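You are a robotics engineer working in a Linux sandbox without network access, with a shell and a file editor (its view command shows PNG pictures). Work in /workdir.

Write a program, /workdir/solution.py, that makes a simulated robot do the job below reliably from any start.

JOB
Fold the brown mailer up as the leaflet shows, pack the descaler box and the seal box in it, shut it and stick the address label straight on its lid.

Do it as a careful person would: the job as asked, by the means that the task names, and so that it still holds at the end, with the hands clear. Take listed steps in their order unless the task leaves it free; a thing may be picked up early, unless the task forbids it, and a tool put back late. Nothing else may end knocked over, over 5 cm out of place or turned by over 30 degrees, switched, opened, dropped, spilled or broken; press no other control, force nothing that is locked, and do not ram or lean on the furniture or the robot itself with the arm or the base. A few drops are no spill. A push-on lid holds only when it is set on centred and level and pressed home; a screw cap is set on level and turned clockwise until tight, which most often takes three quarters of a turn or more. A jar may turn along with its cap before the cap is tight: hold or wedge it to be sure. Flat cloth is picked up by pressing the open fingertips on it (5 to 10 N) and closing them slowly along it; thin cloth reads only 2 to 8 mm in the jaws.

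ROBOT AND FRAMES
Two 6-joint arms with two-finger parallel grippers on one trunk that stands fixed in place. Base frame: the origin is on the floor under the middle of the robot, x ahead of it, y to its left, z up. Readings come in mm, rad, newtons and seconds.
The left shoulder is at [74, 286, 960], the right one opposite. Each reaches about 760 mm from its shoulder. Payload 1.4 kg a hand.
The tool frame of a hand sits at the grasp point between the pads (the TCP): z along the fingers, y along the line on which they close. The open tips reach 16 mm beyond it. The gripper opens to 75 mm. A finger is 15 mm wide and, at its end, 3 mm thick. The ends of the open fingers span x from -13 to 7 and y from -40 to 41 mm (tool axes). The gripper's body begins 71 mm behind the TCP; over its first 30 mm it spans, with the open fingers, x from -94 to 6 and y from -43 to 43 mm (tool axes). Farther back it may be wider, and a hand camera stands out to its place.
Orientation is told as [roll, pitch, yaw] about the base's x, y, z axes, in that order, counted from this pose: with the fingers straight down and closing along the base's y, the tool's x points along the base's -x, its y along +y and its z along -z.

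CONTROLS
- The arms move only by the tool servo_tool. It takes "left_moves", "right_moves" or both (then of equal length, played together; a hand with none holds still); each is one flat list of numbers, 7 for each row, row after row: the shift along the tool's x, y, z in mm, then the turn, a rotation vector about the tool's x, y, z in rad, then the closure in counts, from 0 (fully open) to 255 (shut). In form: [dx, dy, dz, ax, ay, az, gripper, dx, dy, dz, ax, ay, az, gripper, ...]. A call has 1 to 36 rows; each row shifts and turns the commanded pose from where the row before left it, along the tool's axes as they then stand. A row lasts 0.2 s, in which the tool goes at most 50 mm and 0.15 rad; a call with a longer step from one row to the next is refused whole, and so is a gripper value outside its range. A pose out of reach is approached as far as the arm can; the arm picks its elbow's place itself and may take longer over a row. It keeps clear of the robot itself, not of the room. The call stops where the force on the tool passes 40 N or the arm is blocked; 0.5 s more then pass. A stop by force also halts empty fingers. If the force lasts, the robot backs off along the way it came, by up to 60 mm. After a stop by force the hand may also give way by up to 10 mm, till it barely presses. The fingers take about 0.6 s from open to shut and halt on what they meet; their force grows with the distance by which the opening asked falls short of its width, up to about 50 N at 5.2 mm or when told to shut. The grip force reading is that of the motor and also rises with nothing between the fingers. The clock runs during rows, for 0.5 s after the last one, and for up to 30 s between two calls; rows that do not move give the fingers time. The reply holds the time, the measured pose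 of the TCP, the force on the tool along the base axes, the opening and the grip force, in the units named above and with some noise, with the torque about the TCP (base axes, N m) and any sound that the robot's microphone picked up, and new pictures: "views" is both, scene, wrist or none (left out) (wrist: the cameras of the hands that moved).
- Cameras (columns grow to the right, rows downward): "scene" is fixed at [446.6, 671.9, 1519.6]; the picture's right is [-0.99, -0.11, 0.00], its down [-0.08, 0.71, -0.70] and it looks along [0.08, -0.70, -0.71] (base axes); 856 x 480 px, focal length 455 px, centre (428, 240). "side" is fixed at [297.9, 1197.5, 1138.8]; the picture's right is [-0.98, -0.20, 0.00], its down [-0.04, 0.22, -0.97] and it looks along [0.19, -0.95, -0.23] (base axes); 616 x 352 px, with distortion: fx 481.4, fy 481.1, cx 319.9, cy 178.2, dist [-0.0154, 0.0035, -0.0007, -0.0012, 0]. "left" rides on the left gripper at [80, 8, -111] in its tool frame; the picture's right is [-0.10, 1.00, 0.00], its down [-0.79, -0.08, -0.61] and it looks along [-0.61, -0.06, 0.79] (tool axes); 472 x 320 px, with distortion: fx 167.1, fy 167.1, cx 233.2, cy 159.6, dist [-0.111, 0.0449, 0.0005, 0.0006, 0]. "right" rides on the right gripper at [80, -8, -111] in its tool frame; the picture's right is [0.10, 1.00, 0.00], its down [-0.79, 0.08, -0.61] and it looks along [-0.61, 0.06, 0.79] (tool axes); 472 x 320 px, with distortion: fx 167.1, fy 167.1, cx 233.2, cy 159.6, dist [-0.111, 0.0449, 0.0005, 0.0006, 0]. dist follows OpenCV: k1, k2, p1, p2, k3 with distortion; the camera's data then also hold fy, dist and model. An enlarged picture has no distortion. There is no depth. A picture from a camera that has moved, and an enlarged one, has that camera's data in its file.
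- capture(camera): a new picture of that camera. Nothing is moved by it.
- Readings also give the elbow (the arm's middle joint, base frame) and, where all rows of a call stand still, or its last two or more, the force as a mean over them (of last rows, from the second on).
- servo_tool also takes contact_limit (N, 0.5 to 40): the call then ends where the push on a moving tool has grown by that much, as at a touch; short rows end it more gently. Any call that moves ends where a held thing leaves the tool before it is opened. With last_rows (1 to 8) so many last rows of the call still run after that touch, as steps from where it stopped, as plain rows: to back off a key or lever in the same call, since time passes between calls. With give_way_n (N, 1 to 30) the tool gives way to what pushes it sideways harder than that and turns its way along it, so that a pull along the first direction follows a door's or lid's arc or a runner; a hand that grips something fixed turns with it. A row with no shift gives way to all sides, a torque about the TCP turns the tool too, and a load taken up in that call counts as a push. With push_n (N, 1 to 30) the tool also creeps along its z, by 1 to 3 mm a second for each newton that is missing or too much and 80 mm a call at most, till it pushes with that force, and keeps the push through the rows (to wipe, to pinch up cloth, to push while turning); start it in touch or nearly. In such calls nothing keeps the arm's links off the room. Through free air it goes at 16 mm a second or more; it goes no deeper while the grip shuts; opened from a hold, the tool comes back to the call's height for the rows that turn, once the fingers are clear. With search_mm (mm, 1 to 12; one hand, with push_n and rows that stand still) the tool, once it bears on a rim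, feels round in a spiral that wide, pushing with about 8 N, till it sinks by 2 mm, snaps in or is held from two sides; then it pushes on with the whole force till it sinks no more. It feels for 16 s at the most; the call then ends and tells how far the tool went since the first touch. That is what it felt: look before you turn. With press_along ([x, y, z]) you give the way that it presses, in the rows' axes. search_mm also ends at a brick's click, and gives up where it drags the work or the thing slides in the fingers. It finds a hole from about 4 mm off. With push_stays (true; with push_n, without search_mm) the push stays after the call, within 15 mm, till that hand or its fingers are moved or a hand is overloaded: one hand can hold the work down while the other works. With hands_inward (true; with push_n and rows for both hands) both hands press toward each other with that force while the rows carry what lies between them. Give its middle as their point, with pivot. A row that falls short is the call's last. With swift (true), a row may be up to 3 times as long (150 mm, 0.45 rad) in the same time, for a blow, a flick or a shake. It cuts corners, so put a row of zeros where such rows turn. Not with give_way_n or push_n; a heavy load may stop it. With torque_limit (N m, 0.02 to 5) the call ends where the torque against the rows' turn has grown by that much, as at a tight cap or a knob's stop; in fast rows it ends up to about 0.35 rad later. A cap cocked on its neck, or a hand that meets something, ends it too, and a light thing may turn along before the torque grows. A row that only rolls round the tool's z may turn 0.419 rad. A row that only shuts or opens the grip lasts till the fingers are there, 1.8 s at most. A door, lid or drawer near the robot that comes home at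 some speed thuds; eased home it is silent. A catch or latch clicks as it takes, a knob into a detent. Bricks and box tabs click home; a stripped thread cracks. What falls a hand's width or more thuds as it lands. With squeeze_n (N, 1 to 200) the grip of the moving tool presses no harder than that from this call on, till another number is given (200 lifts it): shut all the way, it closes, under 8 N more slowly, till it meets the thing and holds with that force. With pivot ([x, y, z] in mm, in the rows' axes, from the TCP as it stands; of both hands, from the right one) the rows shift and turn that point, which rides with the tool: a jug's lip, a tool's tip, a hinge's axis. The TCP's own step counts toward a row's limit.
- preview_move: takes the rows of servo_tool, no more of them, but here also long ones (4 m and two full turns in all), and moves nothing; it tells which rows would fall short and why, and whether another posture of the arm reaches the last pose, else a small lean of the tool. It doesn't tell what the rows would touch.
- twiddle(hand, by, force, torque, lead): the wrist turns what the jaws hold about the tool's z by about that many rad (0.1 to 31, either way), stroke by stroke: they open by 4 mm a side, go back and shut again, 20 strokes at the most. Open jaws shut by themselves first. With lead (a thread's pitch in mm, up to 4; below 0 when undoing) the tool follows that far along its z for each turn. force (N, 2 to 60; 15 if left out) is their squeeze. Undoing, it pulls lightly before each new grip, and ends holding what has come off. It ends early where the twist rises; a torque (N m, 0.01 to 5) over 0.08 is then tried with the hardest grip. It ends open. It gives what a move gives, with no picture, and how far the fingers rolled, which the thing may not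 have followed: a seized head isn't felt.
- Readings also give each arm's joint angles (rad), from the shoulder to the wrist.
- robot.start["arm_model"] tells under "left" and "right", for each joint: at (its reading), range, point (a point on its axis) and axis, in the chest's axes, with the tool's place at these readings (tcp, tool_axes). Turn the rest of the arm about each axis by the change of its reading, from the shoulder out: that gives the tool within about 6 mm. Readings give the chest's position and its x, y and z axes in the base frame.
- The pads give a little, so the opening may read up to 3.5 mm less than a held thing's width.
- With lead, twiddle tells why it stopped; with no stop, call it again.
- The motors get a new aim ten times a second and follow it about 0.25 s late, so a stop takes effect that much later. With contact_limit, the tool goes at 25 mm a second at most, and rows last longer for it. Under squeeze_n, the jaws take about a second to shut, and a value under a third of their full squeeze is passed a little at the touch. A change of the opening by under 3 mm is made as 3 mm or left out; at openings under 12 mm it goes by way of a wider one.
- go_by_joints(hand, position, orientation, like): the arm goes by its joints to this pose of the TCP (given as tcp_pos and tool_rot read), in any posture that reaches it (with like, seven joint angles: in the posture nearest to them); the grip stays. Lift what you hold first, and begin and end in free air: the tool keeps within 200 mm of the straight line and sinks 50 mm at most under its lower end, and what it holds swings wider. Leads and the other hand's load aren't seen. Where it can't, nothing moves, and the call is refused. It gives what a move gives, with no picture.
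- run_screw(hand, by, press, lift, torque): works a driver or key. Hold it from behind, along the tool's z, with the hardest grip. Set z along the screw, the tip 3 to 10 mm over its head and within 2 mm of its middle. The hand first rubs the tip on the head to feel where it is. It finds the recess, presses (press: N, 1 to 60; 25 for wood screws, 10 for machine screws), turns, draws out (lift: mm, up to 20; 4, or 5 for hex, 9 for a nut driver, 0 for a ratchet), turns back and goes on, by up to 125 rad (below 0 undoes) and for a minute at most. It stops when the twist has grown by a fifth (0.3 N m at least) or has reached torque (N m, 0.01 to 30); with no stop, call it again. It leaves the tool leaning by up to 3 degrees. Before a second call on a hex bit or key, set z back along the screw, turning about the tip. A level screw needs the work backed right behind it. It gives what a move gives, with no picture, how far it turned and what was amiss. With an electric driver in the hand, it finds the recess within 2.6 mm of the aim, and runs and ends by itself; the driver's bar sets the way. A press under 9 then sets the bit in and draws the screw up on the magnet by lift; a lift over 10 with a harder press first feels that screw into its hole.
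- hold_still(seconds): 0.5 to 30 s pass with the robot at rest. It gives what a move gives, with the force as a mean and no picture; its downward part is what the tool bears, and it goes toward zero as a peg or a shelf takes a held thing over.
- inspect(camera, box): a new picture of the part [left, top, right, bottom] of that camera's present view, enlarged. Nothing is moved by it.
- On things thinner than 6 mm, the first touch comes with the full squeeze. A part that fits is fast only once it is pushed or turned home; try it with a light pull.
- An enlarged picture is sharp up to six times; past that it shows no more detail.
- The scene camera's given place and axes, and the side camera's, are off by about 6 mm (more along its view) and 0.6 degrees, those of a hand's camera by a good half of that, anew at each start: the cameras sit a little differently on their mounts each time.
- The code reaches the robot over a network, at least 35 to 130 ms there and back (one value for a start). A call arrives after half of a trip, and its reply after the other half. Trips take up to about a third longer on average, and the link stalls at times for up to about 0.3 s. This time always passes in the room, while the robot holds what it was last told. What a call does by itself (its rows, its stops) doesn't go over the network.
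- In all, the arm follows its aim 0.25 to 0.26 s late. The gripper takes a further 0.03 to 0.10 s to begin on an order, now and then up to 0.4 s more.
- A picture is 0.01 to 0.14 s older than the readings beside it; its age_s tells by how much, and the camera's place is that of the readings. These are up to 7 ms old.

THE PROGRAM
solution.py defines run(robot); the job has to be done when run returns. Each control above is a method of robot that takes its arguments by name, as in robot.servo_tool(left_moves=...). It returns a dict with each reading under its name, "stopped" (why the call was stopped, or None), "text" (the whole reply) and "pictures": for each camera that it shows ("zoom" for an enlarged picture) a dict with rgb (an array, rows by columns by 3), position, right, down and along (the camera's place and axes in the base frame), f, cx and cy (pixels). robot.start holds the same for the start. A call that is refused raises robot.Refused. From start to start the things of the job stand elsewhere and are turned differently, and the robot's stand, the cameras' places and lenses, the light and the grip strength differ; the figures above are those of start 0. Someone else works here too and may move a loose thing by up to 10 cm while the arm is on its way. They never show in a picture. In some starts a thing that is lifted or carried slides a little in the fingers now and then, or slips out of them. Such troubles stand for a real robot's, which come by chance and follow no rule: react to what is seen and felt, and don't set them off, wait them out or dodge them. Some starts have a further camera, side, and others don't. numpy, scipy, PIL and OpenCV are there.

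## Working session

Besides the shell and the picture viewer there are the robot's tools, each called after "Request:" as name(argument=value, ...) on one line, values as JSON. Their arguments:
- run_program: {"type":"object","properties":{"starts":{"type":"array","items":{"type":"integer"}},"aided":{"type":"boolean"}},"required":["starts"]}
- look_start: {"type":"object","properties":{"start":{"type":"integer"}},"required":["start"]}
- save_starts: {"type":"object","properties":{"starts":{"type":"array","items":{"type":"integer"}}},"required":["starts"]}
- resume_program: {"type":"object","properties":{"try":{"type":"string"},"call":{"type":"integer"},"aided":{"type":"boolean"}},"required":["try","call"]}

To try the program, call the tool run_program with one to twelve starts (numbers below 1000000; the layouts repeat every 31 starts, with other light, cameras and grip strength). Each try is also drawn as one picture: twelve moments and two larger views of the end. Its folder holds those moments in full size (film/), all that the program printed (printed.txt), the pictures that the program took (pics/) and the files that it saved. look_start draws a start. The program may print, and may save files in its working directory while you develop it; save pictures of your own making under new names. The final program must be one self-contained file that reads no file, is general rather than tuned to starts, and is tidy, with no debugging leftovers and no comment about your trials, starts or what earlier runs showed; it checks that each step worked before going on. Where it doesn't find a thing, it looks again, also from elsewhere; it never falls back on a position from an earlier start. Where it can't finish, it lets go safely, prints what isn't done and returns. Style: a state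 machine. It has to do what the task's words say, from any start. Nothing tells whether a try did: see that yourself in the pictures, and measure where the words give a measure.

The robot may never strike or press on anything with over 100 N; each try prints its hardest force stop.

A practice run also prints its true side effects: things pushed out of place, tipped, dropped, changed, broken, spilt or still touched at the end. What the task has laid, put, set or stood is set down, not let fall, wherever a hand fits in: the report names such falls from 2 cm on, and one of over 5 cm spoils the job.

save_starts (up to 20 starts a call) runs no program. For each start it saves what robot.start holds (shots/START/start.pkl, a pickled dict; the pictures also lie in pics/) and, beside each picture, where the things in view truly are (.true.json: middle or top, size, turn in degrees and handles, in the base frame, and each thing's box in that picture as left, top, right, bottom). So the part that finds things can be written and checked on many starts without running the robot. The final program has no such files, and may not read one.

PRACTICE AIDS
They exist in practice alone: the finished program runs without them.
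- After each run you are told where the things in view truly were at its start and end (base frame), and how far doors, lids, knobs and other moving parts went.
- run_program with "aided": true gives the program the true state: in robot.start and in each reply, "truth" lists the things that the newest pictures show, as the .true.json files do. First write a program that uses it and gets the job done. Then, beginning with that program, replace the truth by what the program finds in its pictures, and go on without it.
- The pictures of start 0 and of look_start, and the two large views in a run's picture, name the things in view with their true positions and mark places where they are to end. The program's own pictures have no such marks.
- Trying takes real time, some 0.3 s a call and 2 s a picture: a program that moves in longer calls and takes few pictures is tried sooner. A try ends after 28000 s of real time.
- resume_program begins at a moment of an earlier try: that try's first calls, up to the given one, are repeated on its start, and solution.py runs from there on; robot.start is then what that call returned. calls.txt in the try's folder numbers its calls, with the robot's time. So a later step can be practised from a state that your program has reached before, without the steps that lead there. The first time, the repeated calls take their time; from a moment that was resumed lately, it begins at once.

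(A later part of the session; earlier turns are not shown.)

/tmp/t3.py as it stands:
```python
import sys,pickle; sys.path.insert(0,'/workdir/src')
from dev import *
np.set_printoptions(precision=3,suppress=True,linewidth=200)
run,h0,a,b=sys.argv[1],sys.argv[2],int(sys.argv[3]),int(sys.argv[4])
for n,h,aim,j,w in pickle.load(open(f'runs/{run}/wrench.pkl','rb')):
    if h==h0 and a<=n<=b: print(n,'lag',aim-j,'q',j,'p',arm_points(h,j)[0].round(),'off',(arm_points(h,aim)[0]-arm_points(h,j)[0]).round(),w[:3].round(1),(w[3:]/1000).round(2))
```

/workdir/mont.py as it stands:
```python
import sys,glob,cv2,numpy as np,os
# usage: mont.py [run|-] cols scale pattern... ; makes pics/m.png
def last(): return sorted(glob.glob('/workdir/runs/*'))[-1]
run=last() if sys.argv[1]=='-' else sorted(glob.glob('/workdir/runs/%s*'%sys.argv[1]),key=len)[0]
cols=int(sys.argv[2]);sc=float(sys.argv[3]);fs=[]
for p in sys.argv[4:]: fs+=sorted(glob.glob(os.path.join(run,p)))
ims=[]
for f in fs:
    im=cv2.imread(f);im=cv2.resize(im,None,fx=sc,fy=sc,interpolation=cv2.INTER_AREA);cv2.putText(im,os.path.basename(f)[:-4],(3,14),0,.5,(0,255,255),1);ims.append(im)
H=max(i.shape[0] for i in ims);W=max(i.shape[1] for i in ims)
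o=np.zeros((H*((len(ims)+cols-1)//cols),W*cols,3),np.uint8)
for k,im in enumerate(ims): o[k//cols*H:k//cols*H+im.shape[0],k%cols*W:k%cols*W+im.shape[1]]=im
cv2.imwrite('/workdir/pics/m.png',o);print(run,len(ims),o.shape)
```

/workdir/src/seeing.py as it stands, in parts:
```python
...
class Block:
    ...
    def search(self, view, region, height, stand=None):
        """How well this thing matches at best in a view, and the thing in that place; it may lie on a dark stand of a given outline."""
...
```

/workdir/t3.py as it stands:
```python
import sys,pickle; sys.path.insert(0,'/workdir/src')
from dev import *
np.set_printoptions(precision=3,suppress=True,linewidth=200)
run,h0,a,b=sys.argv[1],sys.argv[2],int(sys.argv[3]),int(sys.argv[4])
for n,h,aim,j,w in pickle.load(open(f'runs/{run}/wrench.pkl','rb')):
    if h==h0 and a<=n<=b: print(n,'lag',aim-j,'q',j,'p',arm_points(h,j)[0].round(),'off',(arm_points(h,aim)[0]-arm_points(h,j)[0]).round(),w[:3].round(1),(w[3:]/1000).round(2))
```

```bash
cd /workdir && for r in runs/117_start* runs/115_start* runs/112_start* runs/110_start6[238]; do echo -n "$r: "; grep -E ' push (20|75|100|120|135) \|l| unpinned |MARK raising_front| lifted |MARK folding_right_ears|MARK rolling_right| stood |roll \(105|MARK rolling_left' $r/log.txt | python3 -c "
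import sys,re
for l in sys.stdin:
    g=lambda k:(re.search(r' %s([=?]-?\d+)'%(k),l) or [0,'=0'])[1]
    tag=l.split('|')[0].split()
    print(''.join(tag[1:3]).replace('MARK','').replace('raising_','').replace('folding_','').replace('rolling_','r').replace('push','p')[:7],'%s%s'%(g('B')[1:],g('LID')),end=' ')
print()
"; done; diff <(sed -n '/def raise_back_wall/,/def wedge_front/p' old/src_112/folding.py) <(sed -n '/def raise_back_wall/,/def wedge_front/p' src/folding.py)
```

```text
runs/117_start86: p20 19=37 p75 72=29 p100 96=14 p120 120=-18 p135 133=-34 unpinne 134=-2 front 93=0 lifted 90=1 front 91=1 right_e 91=1 rright_ 81?1 stood 91?1 roll(10 86?1 rright_ 85=0 rright_ 85=0 
runs/117_start87: p20 21=37 p75 75=29 p100 97=14 p120 121=-19 p135 134=-36 unpinne 136=-3 front 100=-1 lifted 96=0 front 92=0 right_e 92=0 rright_ 85=0 stood 92=0 roll(10 91=0 rleft_s 89=0 roll(10 89=0 
runs/117_start88: p20 19=38 p75 74=29 p100 98=13 p120 121=-18 p135 134=-36 unpinne 136=-4 front 96=-1 lifted 92=-1 front 93=0 right_e 93=0 rright_ 82=0 stood 92=0 roll(10 91=0 rleft_s 88=0 roll(10 88=0 
runs/117_start89: p20 19=38 p75 78=29 p100 99=11 p120 123=-20 p135 134=-35 unpinne 135=-3 front 93=0 lifted 89=0 front 90=0 right_e 90=0 rright_ 79=0 stood 92=0 roll(10 91=0 rleft_s 89=0 roll(10 89=0 
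runs/117_start90: p20 17=40 p75 72=29 p100 98=12 p120 123=-21 p135 134=-36 unpinne 136=-4 front 100=-2 lifted 97=0 front 93=0 right_e 93=0 rright_ 85=0 stood 92=0 roll(10 91=0 rleft_s 90=0 roll(10 90=0 
runs/117_start91: p20 26=31 p75 64=22 p100 94=18 p120 116=-12 p135 131=-32 unpinne 134=-5 front 93=-3 lifted 90=-2 front 91=-1 right_e 91=-1 rright_ 82?-1 stood 92?-1 roll(10 90?-2 rleft_s 89?-2 stood 89?-2 roll(10 91?-2 
runs/115_start64: p20 22=35 p75 72=29 p100 99=12 p120 123=-21 p135 134=-35 unpinne 135=-3 front 100=0 lifted 97=2 front 101=5 front 93=2 lifted 97=3 TROUBLE 0=0 front 80=2 lifted 84=4 front 85=4 right_e 85=4 rright_ 85?4 stood 87?7 roll(10 87?7 rleft_s 88?7 roll(10 88?7 
runs/115_start72: p20 19=37 p75 72=29 p100 98=13 p120 123=-21 p135 134=-35 unpinne 138=-3 front 100=-1 lifted 93=0 front 95=4 lifted 94=1 front 91=1 right_e 91=1 rright_ 86?1 stood 92=1 roll(10 92?1 rleft_s 88?-2 roll(10 88?-2 
runs/115_start80: p20 20=36 p75 69=27 p100 99=12 p120 122=-19 p135 134=-35 unpinne 136=-3 front 100=-1 lifted 95=0 front 93=0 right_e 93=0 rright_ 83=0 stood 92=0 roll(10 91=0 rleft_s 90=0 roll(10 90=0 
runs/115_start81: p20 21=37 p75 75=29 p100 99=10 p120 124=-23 p135 135=-37 unpinne 137=-5 front 100=-3 lifted 97=-1 front 94=-1 right_e 94=-1 rright_ 84?-1 stood 92?-1 roll(10 90?-1 rleft_s 89?-2 roll(10 89?-2 
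runs/115_start84: p20 17=41 p75 75=29 p100 97=14 p120 122=-19 p135 134=-35 unpinne 137=-3 front 100=-1 lifted 96=0 TROUBLE 0=0 front 82=2 lifted 83=0 front 89=0 right_e 89=0 rright_ 86=0 stood 92=0 roll(10 91=0 rleft_s 88=0 roll(10 88=0 
runs/115_start85: p20 25=31 p75 63=23 p100 94=16 p120 117=-13 p135 132=-34 unpinne 135=-6 front 99=-4 lifted 95=-3 front 95=-3 right_e 95=-3 rright_ 85?-3 stood 92?-3 roll(10 91?-3 rleft_s 88?-3 roll(10 88?-3 
runs/112_start70: p20 30=27 p75 66=20 p100 99=12 p120 118=-14 p135 132=-33 unpinne 134=-7 front 93=-6 lifted 87=-6 front 90=-6 right_e 90=-6 rright_ 82?-6 stood 92?-6 roll(10 90?-6 rleft_s 88?-6 roll(10 88?-6 
runs/112_start71: p20 29=27 p75 63=18 p100 99=11 p120 118=-15 p135 131=-32 unpinne 134=-7 front 91=-6 lifted 88=-6 front 89=-6 right_e 89=-6 rright_ 82?-6 stood 92?-6 roll(10 90?-6 rleft_s 89?-6 roll(10 89?-6 
runs/112_start72: p20 19=57 p75 63=22 p100 99=28 p120 101=25 p135 119=-3 unpinne 69=18 p20 51=16 p75 70=16 p100 94=16 p120 116=5 p135 133=-22 unpinne 135=-2 front 98=0 lifted 92=0 TROUBLE 0=0 front 81=-2 front 81=-2 
runs/112_start76: p20 27=29 p75 61=19 p100 96=14 p120 117=-14 p135 132=-33 unpinne 135=-9 front 98=-8 lifted 94=-7 front 96=-7 right_e 96=-7 rright_ 84?-8 stood 92?-8 roll(10 92?-8 rleft_s 90?-8 roll(10 90?-8 
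runs/112_start79: p20 27=29 p75 66=20 p100 97=15 p120 119=-13 p135 133=-32 unpinne 135=-8 front 99=-7 lifted 95=-6 front 96=-5 right_e 96=-5 rright_ 83?-5 stood 92?-5 roll(10 91?-6 rleft_s 89?-6 roll(10 89?-6 
runs/112_start80: p20 21=36 p75 57=32 p100 93=25 p120 115=-5 p135 134=-29 unpinne 136=-1 front 100=0 lifted 88=0 TROUBLE 0=0 
runs/110_start62: p20 27=30 p75 68=21 p100 98=12 p120 121=-19 p135 134=-34 unpinne 135=-9 front 99=-7 lifted 96=-6 front 96=-5 right_e 96=-5 rright_ 85?-5 stood 92?-5 roll(10 90?-6 rleft_s 90?-6 roll(10 90?-6 
runs/110_start63: p20 30=26 p75 64=18 p100 97=14 p120 117=-13 p135 130=-30 unpinne 131=-6 front 91=-5 lifted 89=-4 front 89=-4 right_e 89=-4 rright_ 81?-4 stood 92?-5 roll(10 89?-5 rleft_s 89?-5 roll(10 89?-5 
runs/110_start68: p20 31=26 p75 65=19 p100 99=12 p120 120=-16 p135 134=-34 unpinne 135=-9 front 98=-8 lifted 96=-7 front 96=-7 right_e 96=-7 rright_ 84?-7 stood 92?-8 roll(10 91?-8 rleft_s 89?-8 roll(10 89?-8 
20,21c20,21
<                          wedge(185, 20, 18, 52), wedge(165, 48, 10, 55)])
<         hands.move(speed=100, left=[wedge(110, 38, 5, 58), wedge(82, 12, 0, 58)])
---
>                          wedge(185, 20, 18, 52), wedge(165, 48, 10, 55), wedge(148, 59, 8, 56)])
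>         hands.move(speed=100, left=[wedge(102, 48, 5, 58), wedge(82, 12, 0, 58)])
```

```bash
cd /workdir && sed -n '/def find_label/,$p' src/packing.py; python3 t3.py 117_start88 right 783 795 | cut -c1-200; sed -n 780,796p runs/117_start88/calls.txt | tr '\n' ';'
```

```text
    def find_label(self):
        """Finds the label, tells its ends apart by the barcode, and notes where the feeder and the board under it stand."""
        label, camera = self.find(LABEL, FEEDER_OUTLINE)
        barcode = np.mgrid[-18:19:2, -33:-18:2, :1].reshape(3, -1).T
        place = min((label.place, label.place.moved(0, 0, 180)), key=lambda place: sample(camera.image.min(2), camera.project(place(barcode))).mean())
        self.seen[LABEL.name] = label.at(place)
        self.fixtures = [Block("feeder", (120, 118, 75), place=place.within(0, 38)),
                         Block("board", (160, 340, 12), place=place.within(0, -68, BOARD_TOP - FEEDER_TOP))]

    def as_block(self):
        return Block("mailer", (200, 126, WALL + CARD), place=self.mailer.place.within(0, 0, WALL + CARD))

    def grasping(self, carton, way, gap, rise=0.0):
        """The goal with the fingers astride a carton; the way tells toward which end they lean and how far,
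        how far they roll, and how far short of its middle they take it."""
        end, lean, roll, short = way
        place = carton.place.within(0, 0, -carton.size[2], end)
        return Goal(place(2 - short, 0, 2 + rise), place.axes @ about(X, roll) @ leaning(lean, 0, -X), gap, TIP_CORNER)

    def best_grasp(self, carton, blocks):
        """The room that the best way of taking a carton leaves, and that way."""
        def merit(way):
            room = min(self.room("right", [self.grasping(carton, way, carton.size[1] + 20, rise)], blocks, slack=slack)
                       for rise, slack in ((0, 4), (25, 7), (55, 12), (110, 17)))
            return min(room, 12) - abs(way[1] - PACKING_LEAN) / 4 - abs(way[2]) / 5 - way[3] / 5, way

        return max(merit((end, lean, roll, short)) for end in (0, 180) for roll in (0, -6, 6, -11, 11)
                   for lean, short in ((32, 0), (38, 0), (44, 0), (27, 18), (32, 15), (38, 12)))

    def nudging(self, carton, spot, way, blocks):
        """The goals by which the shut fingertips push a carton a little by a spot of its side, or None where they have no room."""
        spot, way, best = carton.place(spot + (5 - carton.size[2]) * Z), carton.place.axes @ way, (0, None)
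        for lean in (0, 15, 30, 42, 52):
            for axes in (about(Z, bearing) @ leaning(lean, 0, vec(*polar(facing), 0))
                         for bearing in range(0, 360 if lean else 90, 20) for facing in (0, 90, 180, 270)):
                fingers = SHUT_FINGERS @ axes.T
                lowest = fingers[:, 2].min()
                lead = (fingers[fingers[:, 2] < lowest + carton.size[2] - 5] @ way).max()
                start = Goal(spot - (lead + 9) * way - lowest * Z, axes, at=np.zeros(3))
                end = start.shifted((9 + NUDGE) * way)
                path = [start.shifted(60 * unit(Z - axes[:, 2])), start.shifted(26 * Z), start, end, end.shifted(26 * Z - 8 * way)]
                best = max(best, (min(10, self.room("right", path[::-1], blocks)), path), key=lambda pair: pair[0])
                if best[0] == 10:
                    return path
        return best[1]

    def nudges(self, carton, blocks):
        """The pushes that leave a carton clear of other things, away from the table's edge and on the same level:
        where it then lies, the spot that is pushed, and which way."""
        for way, aside in ((way, aside) for way in (X, -X, Y, -Y) for aside in (0, -0.65, 0.65)):
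            spot = (aside * np.cross(Z, way) - way) * carton.size / 2
            lever = np.cross(Z, spot)
            spin = NUDGE * (lever @ way) / (carton.size[:2] @ carton.size[:2] / 4 + lever @ lever)
            there = carton.at(carton.place.within(*(NUDGE * way - spin * lever), np.degrees(spin)))
            rims = np.c_[np.vstack(there.lines(6)[4:8]) + 4 * Z, np.zeros(24)]
            if (min(block.gaps(rims).min() for block in blocks) > 2 and there.place.origin[0] > min(TABLE_IS_SURE, carton.place.origin[0] - 10)
                    and all(self.top_of(carton, there.place(22 * axis)) == there.place.origin[2] for axis in (X, -X, Y, -Y))):
                yield there, spot, way

    def plan_nudge(self, carton, blocks, room):
        """The first of the fewest pushes that bring a carton to where it can be taken with room to spare, or at least with more."""
        places, best = [(carton, None)], (max(room + 3, LEAST_ROOM), None)
        for _ in range(5):
            choices = sorted(((self.best_grasp(there, blocks)[0], here, first, there, spot, way)
                              for here, first in places for there, spot, way in self.nudges(here, blocks)), key=lambda choice: -choice[0])
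            places = []
            for room, here, first, there, spot, way in choices:
                new = all(np.linalg.norm(there.place(40 * X) - other.place(40 * X)) > 8 for other, _ in places)
                path = len(places) < 6 and new and self.nudging(here, spot, way, blocks)
                if path:
                    places.append((there, first or path))
                    best = max(best, (room, first or path), key=lambda pair: pair[0])
                if best[0] > 2:
                    return best[1]
        return best[1]

    def nudge(self, path):
        hands, (above, over, start, end, clear) = self.hands, path
        self.swing("right", above)
        hands.move(right=over)
        hands.settle("right", within=2)
        hands.move(speed=60, right=start)
        hands.settle("right", within=2, tries=2)
        hands.move(speed=40, right=end.but(force=unit(end.point - start.point)))
        hands.settle("right", within=3, tries=2)
        self.show("nudged", "right")
        hands.move(speed=80, right=[clear, clear.shifted(above.point - over.point)])

    def pick(self, carton, way, play=20):
        """Takes a carton and lifts it, unless a last look shows that it has been moved."""
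        hands, gap = self.hands, carton.size[1] + play
        self.swing("right", self.grasping(carton, way, gap, 110))
        hands.move(right=self.grasping(carton, way, gap, 45))
        hands.settle("right", within=2)
        view = self.eyes.hand_view("right")
        seen, share = fit_thing([view], carton, {}, 4)
        self.note(f"   before {share:.2f}", seen, view)
        if share < 0.4 or np.linalg.norm(seen.place.origin - carton.place.origin) > 12:
            return hands.move(right=self.grasping(carton, way, gap, 110))
        goal = self.grasping(seen, way, gap)
        hands.move(speed=100, right=goal.shifted(22 * Z))
        hands.settle("right", within=1.5)
        hands.move(speed=60, right=goal)
        hands.settle("right", within=1.5, tries=2)
        self.show("astride", "right")
        self.close_on("right", goal, carton.size[1] - 6, PACKING_SQUEEZE)
        self.show("closed", "right")
        grip = Goal(*hands["right"].pose(), 0, np.zeros(3))
        ends = seen.place(np.outer((-1, 0, 1), X) * (seen.size[0] / 2 - 18) - 4 * Z)
        hands["right"].load = np.c_[(ends - grip.position) @ grip.axes, np.full(3, 24)]
        self.taken_at["right"], self.in_hand = goal, (carton, way)
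        hands.move(speed=100, right=goal.shifted(110 * Z, gap=0))

    def put(self):
        """Lowers the carton that is in hand into the mailer, brings it up against the back wall and sets it down."""
        hands, (carton, (_, lean, _, short)) = self.hands, self.in_hand

        def setting_down():
            spot = PACKING_PLACES[carton.name], HALF_DEPTH + 2 - carton.size[0] / 2
            there = carton.at(self.mailer.place.within(*spot, CARD + carton.size[2], 90))
            return there, self.grasping(there, (0, lean, 0, short), 0), self.mailer.place.axes[:, 1]

        there, goal, back = setting_down()
        self.swing("right", goal.shifted(110 * Z - 75 * back))
        self.look({"lid": 5})
        there, goal, back = setting_down()
        hands.move(speed=100, right=[goal.shifted(85 * Z - 40 * back), goal.shifted(74 * Z - 19 * back)])
        hands.settle("right", within=1.5)
        self.show("over", "right")
        hands.move(speed=60, right=goal.shifted(28 * Z - 15 * back))
        hands.settle("right", within=1.5, tries=2)
        hands.move(speed=40, right=[goal.shifted(14 * Z - 12 * back), goal.shifted(12 * Z + 2 * back)])
        hands.settle("right", within=2, tries=2)
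        self.show("back", "right")
        hands.move(speed=40, dwell=1, right=goal.but(force=-3 * Z))
        self.show("down", "right")
        if hands["right"].point(TIP_CORNER)[2] - goal.point[2] > 10:
            raise Trouble(f"the {carton.name} did not come down on the mailer's floor")
        hands["right"].unload()
        self.seen[carton.name], goal = there, goal.but(gap=carton.size[1] + 7)
        hands.move(dwell=2, right=goal)
        hands.move(speed=100, right=[goal.shifted(30 * Z - 5 * back), goal.shifted(75 * Z - 40 * back), goal.shifted(110 * Z - 85 * back)])

    def tidy(self, carton):
        """Notes a carton in the mailer as packed if it leaves room for the flap and the wings, and else takes it up again."""
        corners = self.mailer.place.local(carton.place(np.c_[carton.outline, np.zeros(4)]))
        askew = wrap(carton.place.yaw - self.mailer.place.yaw - 90)
        self.note(f"in box u {abs(corners[:, 0]).max():.0f} v {corners[:, 1].min():.0f} askew {askew:.0f}")
        if corners[:, 1].min() > 9 - HALF_DEPTH and abs(corners[:, 0]).max() < WING_HINGE - 6:
            self.packed.add(carton.name)
        elif abs(wrap(askew, 180)) < 25:
            self.pick(carton, (180 * (abs(askew) > 90), 32, 0, -4), 9)
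        else:
            raise Trouble(f"the {carton.name} lies askew in the mailer")
        return True

    def fetch(self, carton):
        """Checks a carton that is seen in the mailer; any other it takes, or pushes to where it can be taken.
        Tells whether any of that could be done."""
        carton, _ = self.find(carton)
        if self.over_floor(carton.place.origin):
            self.look({"lid": 5})
            return self.tidy(carton)
        blocks = self.fixtures + [self.as_block()] + [other for other in self.seen.values() if other is not carton]
        room, way = self.best_grasp(carton, blocks)
        self.note(f"grasp {room:.0f} {way}")
        path = room < 0 and self.plan_nudge(carton, blocks, room)
        if path:
            self.nudge(path)
        elif room > LEAST_ROOM:
            self.pick(carton, way)
        return bool(path) or room > LEAST_ROOM

    def put_back(self):
        """What a hand still carries is set down where it was taken."""
        for side, goal in self.taken_at.items():
            if self.hands[side].loaded:
                self.swing(side, goal.shifted(110 * Z, gap=0))
                self.hands.move(speed=60, dwell=1, **{side: goal.but(gap=0)})
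                self.hands[side].unload()
                self.let_go(side, goal.gap)
                self.park(side)

    def holding_label(self, place, way, gap=0.0, along=-28.0, rise=0.0):
        """The goal with the label's free end between the pads. The way tells how far that end is bent up and twisted,
        how far askew the fingers point, and where their flat side faces."""
        bend, twist, askew, flat = way
        forward, aside = polar(askew)
        axes = rotation(np.radians([-bend, np.sign(askew) * twist, 0])) @ tool_axes(vec(aside, forward, 0), flat * vec(-forward, aside, 0))
        return Goal(place(-8 * aside, along, rise), place.axes @ axes, gap, TIP + 7 * np.sign(flat * askew) * X)

    def peeling(self, place, way):
        """The goals by which the open fingers come to the label, and those by which they then peel it off."""
        grip = self.holding_label(place, way, 30 + way[1] / 2)
        back = -30 * grip.axes[:, 2]
        return ([grip.shifted(1.3 * back + 80 * Z), grip.shifted(1.3 * back), grip],
                [self.holding_label(place, way, 0, along, rise) for along, rise in ((-26, 12), (-20, 28), (-8, 50), (2, 80), (2, 110))])

    def laying(self, place, way):
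        """The goals by which the label's far end is laid on the lid, and those by which the fingers then leave it."""
        rise = 0.45 * way[0] + 0.2 * way[1]
        goals = [self.holding_label(place, way, 0, along, rise + more) for along, more in ((-8, 80), (-8, 55), (-8, 36), (-15, 12), (-19, 0))]
        opened = goals[-1].shifted(4 * Z, gap=12 + way[1] / 4)
        away = -45 * opened.axes[:, 2]
        return goals, [opened, opened.shifted(away), opened.shifted(away + 50 * Z)]

    def label_spot(self, turn):
        return self.mailer.place.within(12, 1, WALL + CARD / 2, turn)

    def plan_label(self, label):
        """Which hand takes the label in which way, and in which way and turn it lays it."""
        box, plans = [self.as_block()], []
        for side in SIGN:
            for askew, flat in ((askew, flat) for askew in range(-90, 91, 10) for flat in (-1, 1) if flat * askew >= -30):
                twists = (0, 12, 24, 36) if abs(askew) > 30 else (0,)
                taken = max((min(12, self.room(side, sum(self.peeling(label.place, way), []), self.fixtures)) - abs(way[0] - 20) / 8 - way[1] / 6, way)
                            for way in ((bend, twist, askew, flat) for bend in (5, 20, 35, 50) for twist in twists))
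                if taken[0] > -20:
                    laid = max((min(12, self.room(side, sum(self.laying(self.label_spot(turn), way), []), box + self.fixtures)) - abs(way[0] - 30) / 8 - way[1] / 6, way, turn)
                               for way in ((bend, twist, askew, flat) for bend in (22, 30, 40, 50) for twist in twists) for turn in (0, 180))
                    plans.append((min(taken[0], laid[0]) + (taken[0] + laid[0]) / 10 - abs(askew) / 60, side, taken[1], *laid[1:]))
        if not plans or max(plans)[0] < -12:
            raise Trouble("no hand can both take the label and lay it on the lid")
        self.note(f"plan {max(plans)}")
        return max(plans)[1:]

    def label_is_on_feeder(self):
        """Whether the scene camera still shows white in the label's place on the dark feeder."""
        place = self.seen[LABEL.name].place
        view = self.eyes.scene_view(place.origin, 90)
        pixels = view.camera.project(place(np.mgrid[-20:21:4, -5:36:4, :1].reshape(3, -1).T))
        pixels = pixels[view.camera.shows(pixels) & (sample(view.hidden, pixels) == 0)]
        white = np.percentile(self.eyes.scene.image.min(2), 99.5)
        self.note(f"feeder {len(pixels)} {sample(view.camera.image.min(2), pixels).sum() / max(1, len(pixels)):.0f} of {white:.0f}")
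        return len(pixels) > 20 and sample(view.camera.image.min(2), pixels).mean() > 0.65 * white

    def peel(self):
        """Pinches the label's free end, lifts it off its feeder and brings it over the lid."""
        hands, label = self.hands, self.seen[LABEL.name]
        side, way, *laid = self.plan_label(label)
        self.label_plan = side, *laid
        coming, leaving = self.peeling(label.place, way)
        self.swing(side, coming[0])
        hands.move(speed=100, **{side: coming[1]})
        hands.settle(side, within=1.5)
        hands.move(speed=50, **{side: coming[2]})
        hands.settle(side, within=1.2)
        self.show("astride", side)
        self.snap(centre=label.place.origin, half=70)
        self.close_on(side, coming[2], -np.inf, 30)
        self.snap(centre=label.place.origin, half=70)
        hands.move(speed=50, **{side: leaving})
        self.snap(centre=label.place.origin + 100 * Z, half=70)
        straight = self.holding_label(label.place, (0, 0, *way[2:]))
        hands[side].load = np.c_[(label.place(np.outer((-15, 5, 20), Y)) - straight.position) @ straight.axes, np.full(3, 32)]
        self.taken_at[side] = coming[2]
        self.swing(side, self.laying(self.label_spot(laid[1]), laid[0])[0][0])

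    def hanging_askew(self, side, spot, way):
        """By how many degrees the label that hangs over a spot would come to lie askew, as the other hand's camera sees it."""
        flat, hovering = self.holding_label(spot, (0, 0, *way[2:])), self.laying(spot, way)[0][1]
        place, turn = spot.moved(0, 0, 0), hovering.axes @ flat.axes.T
        place.origin, place.axes = hovering.position + turn @ (spot.origin - flat.position), turn @ spot.axes
        view = self.lookout(OTHER[side], place.origin, 210, facing=place.axes[:, 2] + Z)
        label, share = fit_thing([view], Sheet(LABEL.name, LABEL.size, place=place), {"rise": 4, "bend": 10, "twist": 8}, 10)
        turn = spot.axes.T @ label.place.axes
        askew = np.degrees(np.arctan2(turn[1, 0] - turn[0, 1], turn[0, 0] + turn[1, 1]))
        self.note(f"   hangs {share:.2f} askew {askew:.1f}", label, view)
        return askew if share > 0.6 else 0.0

    def straighten(self, side, spot, way):
        """Holds the label over a spot and turns it till it hangs straight; gives the goals by which it is then laid."""
        aimed = spot
        for _ in range(3):
            self.hands.move(speed=80, **{side: self.laying(aimed, way)[0][1]})
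            self.hands.settle(side, within=1.5)
            askew = self.hanging_askew(side, spot, way)
            self.park(OTHER[side])
            if abs(askew) < 2:
                break
            places = [aimed.within(0, -19, 0, -share * askew).within(0, 19) for share in (1, 0.6, 0.3)]
            aimed = next((place for place in places if all(map(self.hands[side].reaches, sum(self.laying(place, way), [])))), aimed)
        return self.laying(aimed, way)

    def stick(self):
        """The label's far end is laid on the lid and pinned by the other hand; the fingers then slide off its glue."""
        side, way, turn = self.label_plan
        self.look({"lid": 3})
        hands, other, spot = self.hands, OTHER[side], self.label_spot(turn)
        self.swing(side, self.laying(spot, way)[0][0])
        coming, leaving = self.straighten(side, spot, way)
        self.snap(centre=spot.origin, half=80)
        hands.track(side, coming[2:], speed=30)
        self.show("laid", side)
        self.snap(centre=spot.origin, half=80)
        hands[side].unload()
        things = np.vstack([hands[side].spheres(hands[side].joints_for(goal), goal.gap) for goal in leaving[:2]])

        def merit(lean, axes):
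            goal = touching(spot(0, 33, 0), axes, -Z)
            return min(25, self.room(other, [goal, goal.shifted(90 * unit(Z - axes[:, 2]))], self.fixtures, things)) - lean / 10, axes

        _, axes = max((merit(lean, about(Z, bearing) @ leaning(lean, 0, vec(*polar(facing), 0)))
                       for lean in (0, 15, 30, 45) for bearing in range(0, 360, 30) for facing in (0, 90, 180, 270)), key=lambda pair: pair[0])
        self.pin(other, spot(0, 33, 0), axes, force=6)
        self.show("pinned", side, other)
        self.snap(centre=spot.origin, half=80)
        hands.move(dwell=3, **{side: leaving[0]})
        hands.move(speed=30, **{side: leaving[1]})
        self.snap(centre=spot.origin, half=80)
        self.lift_off(other)
        self.park(other)
        hands.move(**{side: leaving[2]})
        self.park(side)

    def label_on_lid(self):
        """Where the label lies on the lid, or None."""
        spot, camera = self.label_spot(self.label_plan[2]), None
        for _ in range(2):
            view = self.lookout("left", spot.origin, 230, camera and camera.position)
            score, label = LABEL.search(view, spot.origin[:2] + vec(-1, 1)[:, None] * 60, spot.origin[2])
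            (label, share), camera = fit_thing([view], label, {}, 6), view.camera
            self.note(f"   on lid {score:.2f} {share:.2f} askew {wrap(label.place.yaw - spot.yaw, 180):.1f}", label, view)
            if score > 0.5 and share > 0.4:
                return Frame(*label.place.origin[:2], spot.yaw + wrap(label.place.yaw - spot.yaw, 180), spot.origin[2])

    def dab(self, place):
        """Presses the label on with both fingertips, from its pinned end to the other and from its middle outward."""
        hands, axes = self.hands, place.axes @ leaning(0, 0, Y * np.sign(-place.axes[0, 1]))
        self.swing("left", Goal(place(0, 38, 70), axes, 8))
        for gap in (8, 30, 50):
            dabs = [Goal(place(0, along, 0), axes, gap) for along in np.linspace(38, -38, 7)]
            hands.move(left=dabs[0].shifted(14 * Z))
            hands.settle("left", within=1.5)
            for goal in dabs:
                pressed, clear = goal.but(force=-8 * Z), goal.shifted(12 * Z)
                hands.move(speed=60, left=[clear, goal.shifted(3 * Z), pressed, pressed, pressed, goal, clear, clear])
            self.show(f"dabbed {gap}", "left")
        self.lift_off("left", 70 * Z)
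783 lag [ 0.004  0.009  0.001 -0.003  0.001  0.003] q [0.758 0.132 2.424 0.197 0.916 1.759] p [ 350. -118.  839.] off [-1.  1. -3.] [0.2 0.4 1.1] [-0.04 -0.01 -0.01]
784 lag [ 0.005  0.008 -0.004 -0.005  0.005  0.001] q [0.748 0.132 2.427 0.204 0.922 1.749] p [ 349. -122.  837.] off [-0.  3. -1.] [-0.4  0.5  0.8] [ 0.02 -0.01 -0.03]
786 lag [ 0.003  0.004  0.002 -0.01   0.004  0.002] q [0.749 0.134 2.417 0.205 0.929 1.746] p [ 351. -119.  839.] off [-0.  2. -1.] [-0.6  0.2  0.4] [-0.01 -0.01 -0.02]
787 lag [0. 0. 0. 0. 0. 0.] q [0.754 0.091 2.41  0.24  0.877 1.761] p [ 355. -124.  854.] off [0. 0. 0.] [-3.3  0.1  2.5] [-0.03 -0.3  -0.27]
788 lag [-0.003  0.01   0.004  0.007  0.004 -0.004] q [0.757 0.081 2.407 0.233 0.873 1.764] p [ 358. -121.  860.] off [-3. -3. -5.] [-0.2  0.5  3.7] [0.05 0.05 0.07]
789 lag [-0.002  0.009  0.004  0.01   0.006 -0.004] q [0.756 0.082 2.406 0.23  0.871 1.764] p [ 358. -121.  860.] off [-3. -3. -6.] [-1.9 -0.2  3.8] [ 0.03 -0.03  0.03]
790 lag [-0.002  0.008  0.006  0.007  0.007 -0.006] q [0.756 0.083 2.404 0.233 0.87  1.767] p [ 359. -121.  860.] off [-4. -3. -6.] [-0.8 -0.6  4.7] [ 0.02 -0.05  0.04]
792 lag [-0.01   0.04   0.016 -0.026  0.057 -0.011] q [0.755 0.089 2.406 0.227 0.871 1.757] p [ 358. -122.  858.] off [ -7.   1. -19.] [-6.2 -2.5 10.3] [ 0.01 -0.01  0.03]
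794 lag [ 0.001  0.    -0.011  0.004  0.012  0.002] q [0.784 0.011 2.055 0.721 0.901 1.791] p [361. -98. 947.] off [0. 3. 2.] [ 0.4  0.1 -0.6] [-0.04 -0.01  0.  ]
780 1242.6 s servo_tool;781 1244.0 s servo_tool;782 1244.9 s servo_tool;783 1246.3 s servo_tool;784 1247.3 s servo_tool;785 1248.2 s servo_tool;786 1248.3 s inspect;787 1251.7 s servo_tool;788 1252.5 s go_by_joints;789 1253.3 s go_by_joints;790 1254.0 s servo_tool;791 1255.4 s servo_tool;792 1255.4 s inspect;793 1258.8 s servo_tool;794 1258.9 s inspect;795 1264.4 s servo_tool;796 1264.4 s inspect;
```

```bash
cd /workdir && python3 mont.py 117_start87 3 0.6 'ov_0707_*' 'ov_0711_*'
```

```text
/workdir/runs/117_start87 5 (768, 1698, 3)
```

View /workdir/pics/m.png

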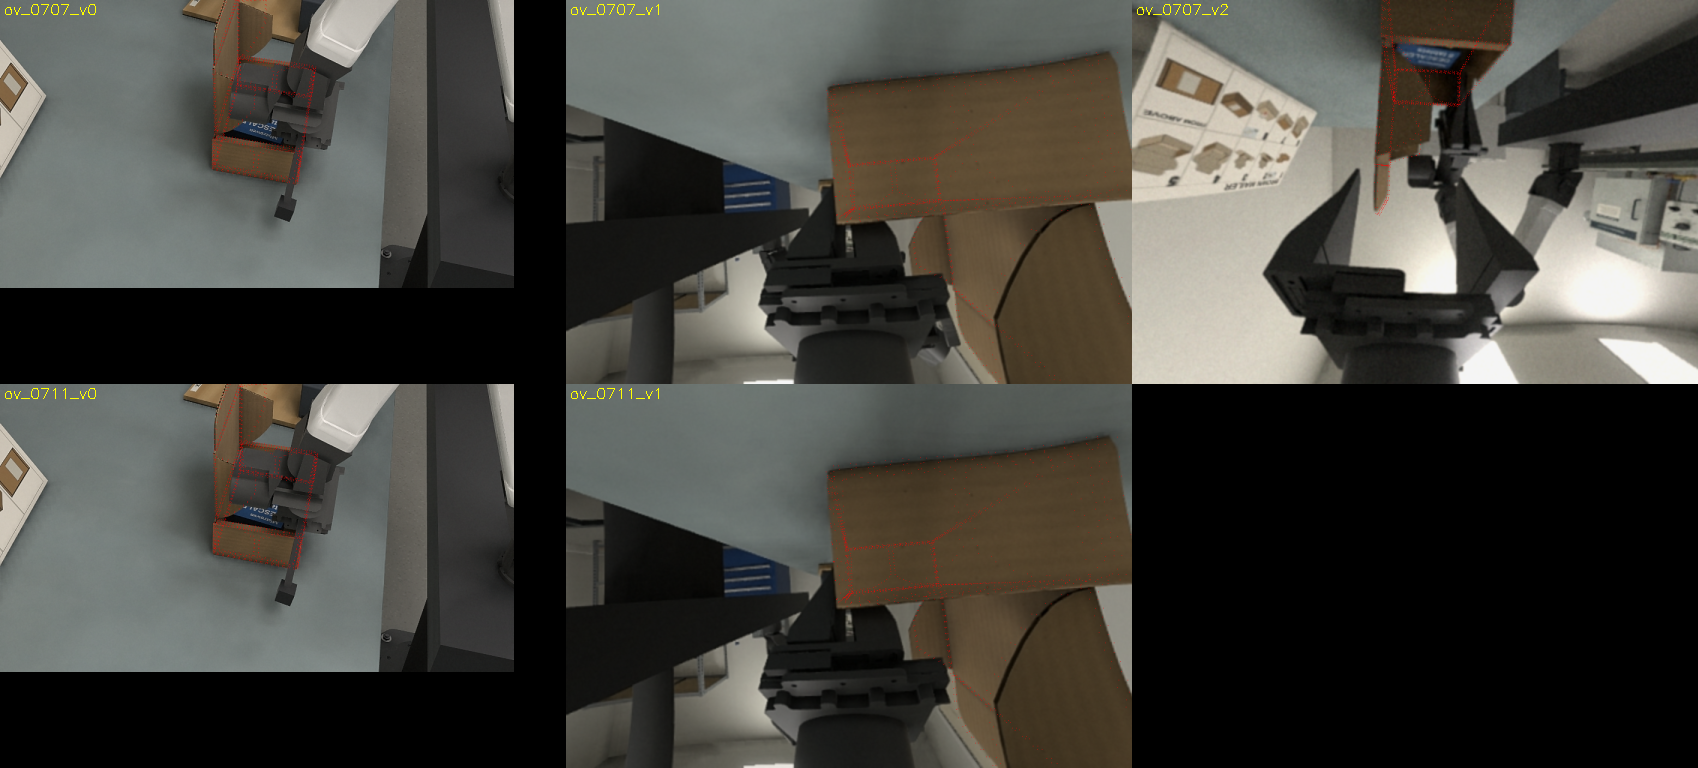

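```bash
cd /workdir && for r in runs/117_start* runs/115_start* runs/112_start* runs/110_start*; do echo -n "$r: "; grep -E 'roll \(' $r/log.txt | python3 -c "
import sys,re,numpy as np
print(' '.join('%d'%np.linalg.norm([float(x) for x in re.search(r' e(\S+)',l)[1].split(',')]) for l in sys.stdin))
"; done; cat mock.py | head -70; cat off.py
```

```text
runs/117_start86: 7 10 5 26 41 42 49 58 69
runs/117_start87: 6 3 3 6 10 3 5 7 5 5 3 2 3 4 3 5 4 4
runs/117_start88: 4 3 3 8 10 4 4 10 5 3 1 3 3 3 3 3 3 4
runs/117_start89: 3 5 2 7 11 5 5 7 9 4 3 3 2 3 2 3 4 3
runs/117_start90: 4 2 1 7 10 5 3 8 6 5 1 3 5 4 3 5 4 4
runs/117_start91: 3 4 4 8 9 7 6 7 6 4 2 3 3 3 2 3 3 4
runs/115_start64: 6 3 1 6 10 2 11 12 7 5 3 5 4 5 6 4 4 5
runs/115_start72: 5 3 40 53 35 40 37 32 31 4 3 2 3 4 3 4 4 3
runs/115_start80: 2 2 4 8 10 5 1 7 7 5 5 5 4 3 1 2 3 3
runs/115_start81: 1 1 2 6 9 4 3 7 9 6 1 4 4 5 4 5 5 4
runs/115_start84: 5 1 1 6 10 8 5 7 7 3 2 3 1 3 2 4 4 5
runs/115_start85: 3 5 3 5 9 5 4 3 3 5 3 4 3 3 1 3 5 2
runs/112_start70: 4 2 2 6 8 4 3 6 7 7 3 2 3 3 2 4 3 1
runs/112_start71: 2 4 3 9 10 7 4 6 6 2 2 4 2 5 4 5 5 5
runs/112_start72: 
runs/112_start76: 6 1 5 7 8 8 7 6 5 3 2 3 3 1 1 4 4 3
runs/112_start79: 5 3 2 6 8 4 9 6 3 3 2 3 4 4 3 4 4 5
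runs/112_start80: 
runs/110_start62: 5 3 3 7 10 4 4 7 5 5 2 3 3 4 4 4 3 2
runs/110_start63: 6 5 1 5 10 5 4 6 8 4 2 3 3 3 3 3 3 2
runs/110_start65: 5 1 2 5 10 5 2 8 5 5 3 5 2 6 5 4 3 4
runs/110_start67: 4 3 4 7 10 6 5 7 9 5 2 3 3 2 1 4 4 4
runs/110_start68: 4 2 2 7 9 6 7 6 7 5 4 3 3 4 4 4 4 4
runs/110_start70: 
"""dry run: python3 mock.py START ; ideal arms, drawn pictures; reports clearances"""
import sys,glob,json,pickle,runpy,os; sys.path.insert(0,'/workdir/src')
import dev
from dev import *
class Mock:
    dry=True
    class Refused(Exception): pass
    def __init__(s,n):
        s.start=pickle.load(open(f'/workdir/shots/{n}/start.pkl','rb'));s.r=dict(s.start);s.k=0
        s.c={h:[*arm_points(h,Arm(h,s.r).joints)[:2],0] for h in SIGN};s.job=None
    def set(s,arms):
        s.c={h:[*arm_points(h,a.aim)[:2],255*(1-a.goal.gap/75)] for h,a in arms.items()}
    def out(s):
        for h,c in s.c.items():
            p,R=c[:2]
            if s.job and h in s.loaded: p,R,_=arm_points(h,s.loaded[h])
            s.r[h+'_tcp_pos']=list(p);s.r[h+'_tool_rot']=list(Rotation.from_matrix(R*[-1,1,-1]).as_euler('xyz'));s.r[h+'_finger_gap']=75*(1-c[2]/255)
        return dict(s.r,stopped=None,text='')
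    loaded={}
    def __getattr__(s,n): return lambda **k:s.out()
def play(self,steps,options):
    """ideal motion, with checks"""
    w={};job=JOB[0];job.spy.n+=1;self.heard+='click, click'
    for goals in (dict(zip(steps,row)) for row in zip(*steps.values())):
        for h,g in goals.items():
            a=self[h];a.goal=g;a.trim=np.zeros(6);a.aim=a.aim_for(g);a.joints=a.joints_for(g);a.gap=max(g.gap,49 if len(a.load) and a.holding else 2.3)
            for q in(a.aim,a.joints):
                if joint_room(q)<.1: w[h+' reach']=min(w.get(h+' reach',(9,)),(round(joint_room(q),2),str(np.degrees(q).round())))
            if min(a.aim[4],np.pi-a.aim[4])<.2: w[h+' singular']=1
        def low(k,v,lim):
            if v<lim: w[k]=min(w.get(k,99),round(v))
        sp={h:arm_spheres(h,self[h].aim,self[h].gap) for h in SIGN};low('arms(aim)',gap_between(*sp.values()),5)
        for h in steps: low(h+' trunk',gap_to_trunk(sp[h]),0)
        sp={h:arm_spheres(h,self[h].joints,self[h].gap) for h in SIGN};low('arms',gap_between(*sp.values()),20)
        for h in steps:
            g=goals[h];P=hand_points(g.gap)@g.axes.T+g.position;low(h+' table',min(P[:,2].min(),(sp[h][:29,2]-sp[h][:29,3]).min())-TABLE,-.5)
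            if getattr(job,'reached','') not in('surveying*','packing','peeling_label','sticking_label') and sp[h][:,1].min()<110 and not any(x.name=='find' for x in traceback.extract_stack()):
                ne=np.vstack([sp[h],job.mailer.spheres()]) if job.mailer and getattr(job,'reached','') not in('fetching','calibrating') else sp[h];ne=ne[(ne[:,1]<110)&(ne[:,2]<900)]
                if len(ne): low(h+' feeder',min(b.gaps(ne).min() for b in FEEDERS),12)
            if job.mailer:
                for name,(T,sh) in job.mailer.poses().items():
                    if name in getattr(job,'touching',()) or not any(abs(job.mailer.angles[k])>5 for k in chain(name)): continue
                    L=(sp[h][:,:3]-sh)@T;poly=np.float32(PANELS[name][3]);near=abs(L[:,2]-1.5)<sp[h][:,3]+1
                    for l,r in zip(L[near],sp[h][near,3]):
                        if r>11: low(h+' '+name,np.hypot(max(0,-cv2.pointPolygonTest(poly,(l[0],l[1]),True)),l[2]-1.5)-r-1.5,0)
    if w:
        f=[x for x in traceback.extract_stack() if x.filename.endswith(('job.py','solution.py','skills.py','folding.py','packing.py'))][-1];key=(f.name,f.lineno,tuple(w))
        if key not in SAID or os.environ.get('ALL'): print('MOCK',getattr(job,'reached','')[:14],f.name,f.lineno,str(w).replace('np.float64',''),file=sys.stderr)
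        SAID.add(key)
SAID=set()
def layout(n):
    t=json.load(open(f'/workdir/shots/{n}/pics/000_scene.true.json'));t={x['name']:x for x in (t['things'] if isinstance(t,dict) else t)}
    x=t['address label'];yaw=x['yaw'];yaw+=180*(about(Z,yaw)[:,1]@(vec(*x['centre'])-vec(*t['seal box']['centre']))<0)
    p=Frame(*x['centre'][:2],yaw,827)
    return LABEL.at(p),[Block("feeder",(120,118,75),place=p.within(0,38)),Block("board",(160,340,12),place=p.within(0,-68,-75))],[b.at(Frame(*t[b.name]['centre'][:2],t[b.name]['yaw'],752+b.size[2])) for b in(DESCALER,SEALS)]
FEEDERS=[b for n in range(31) for b in layout(n)[1]+layout(n)[2] if max(l[:,1].max() for l in b.lines(2))>-60]
def chain(n): return [] if n is None else [n]+chain(PANELS[n][0])
def hand_points(gap):
    P=[(x,s*(gap/2+y),z) for s in(-1,1) for x,z,t in((7,16,3),(-7,16,3),(-22,-3,8),(-44,-23,15),(-64,-36,20),(-101,-47,25),(7,-50,25),(7,-70,27),(-94,-70,27)) for y in(0,t)]
    return np.array(P+[(x,y,z) for x in(-94,6) for y in(-43,43) for z in(-71,-101)]+[(x,y,z) for x in(70,105) for y in(-22,22) for z in(-100,-136)],float)
JOB=[]
if __name__=='__main__':
    Hands.play=play;Hands.settle=lambda *a,**k:None;Arm.correct=lambda *a,**k:None;Hands.wait=lambda *a,**k:None
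    init=Dev.__init__
    def init2(s,r): init(s,r);JOB.append(s)
    Dev.__init__=init2;n=int(sys.argv[1]) if len(sys.argv)>1 else 0
    def fb(s):
        s.park('left','right');x,y,a=json.load(open('/workdir/truepose.json'))[n];s.mailer=s.mailer or Mailer(Frame(x,y,np.degrees(a)))
    def find(s,thing,stand=None):
        label,_,cs=layout(n);x=s.seen.get(thing.name) or {b.name:b for b in[label]+cs}[thing.name]
"""offline: a job restored from a checkpoint, with the mock robot"""
import sys; sys.path.insert(0,'/workdir/src'); sys.path.insert(0,'/workdir')
from mock import *
def offline(run,cp):
    d=Dev(Mock(0));d.dry=True;d.restore(run,cp);return d
def at_call(d,run,n):
    for k,h,aim,j,w in pickle.load(open(f'/workdir/runs/{run}/wrench.pkl','rb')):
        if k==n: a=d.hands[h];a.aim,a.joints=aim,j;a.goal=Goal(*a.pose(),a.gap,np.zeros(3))
```

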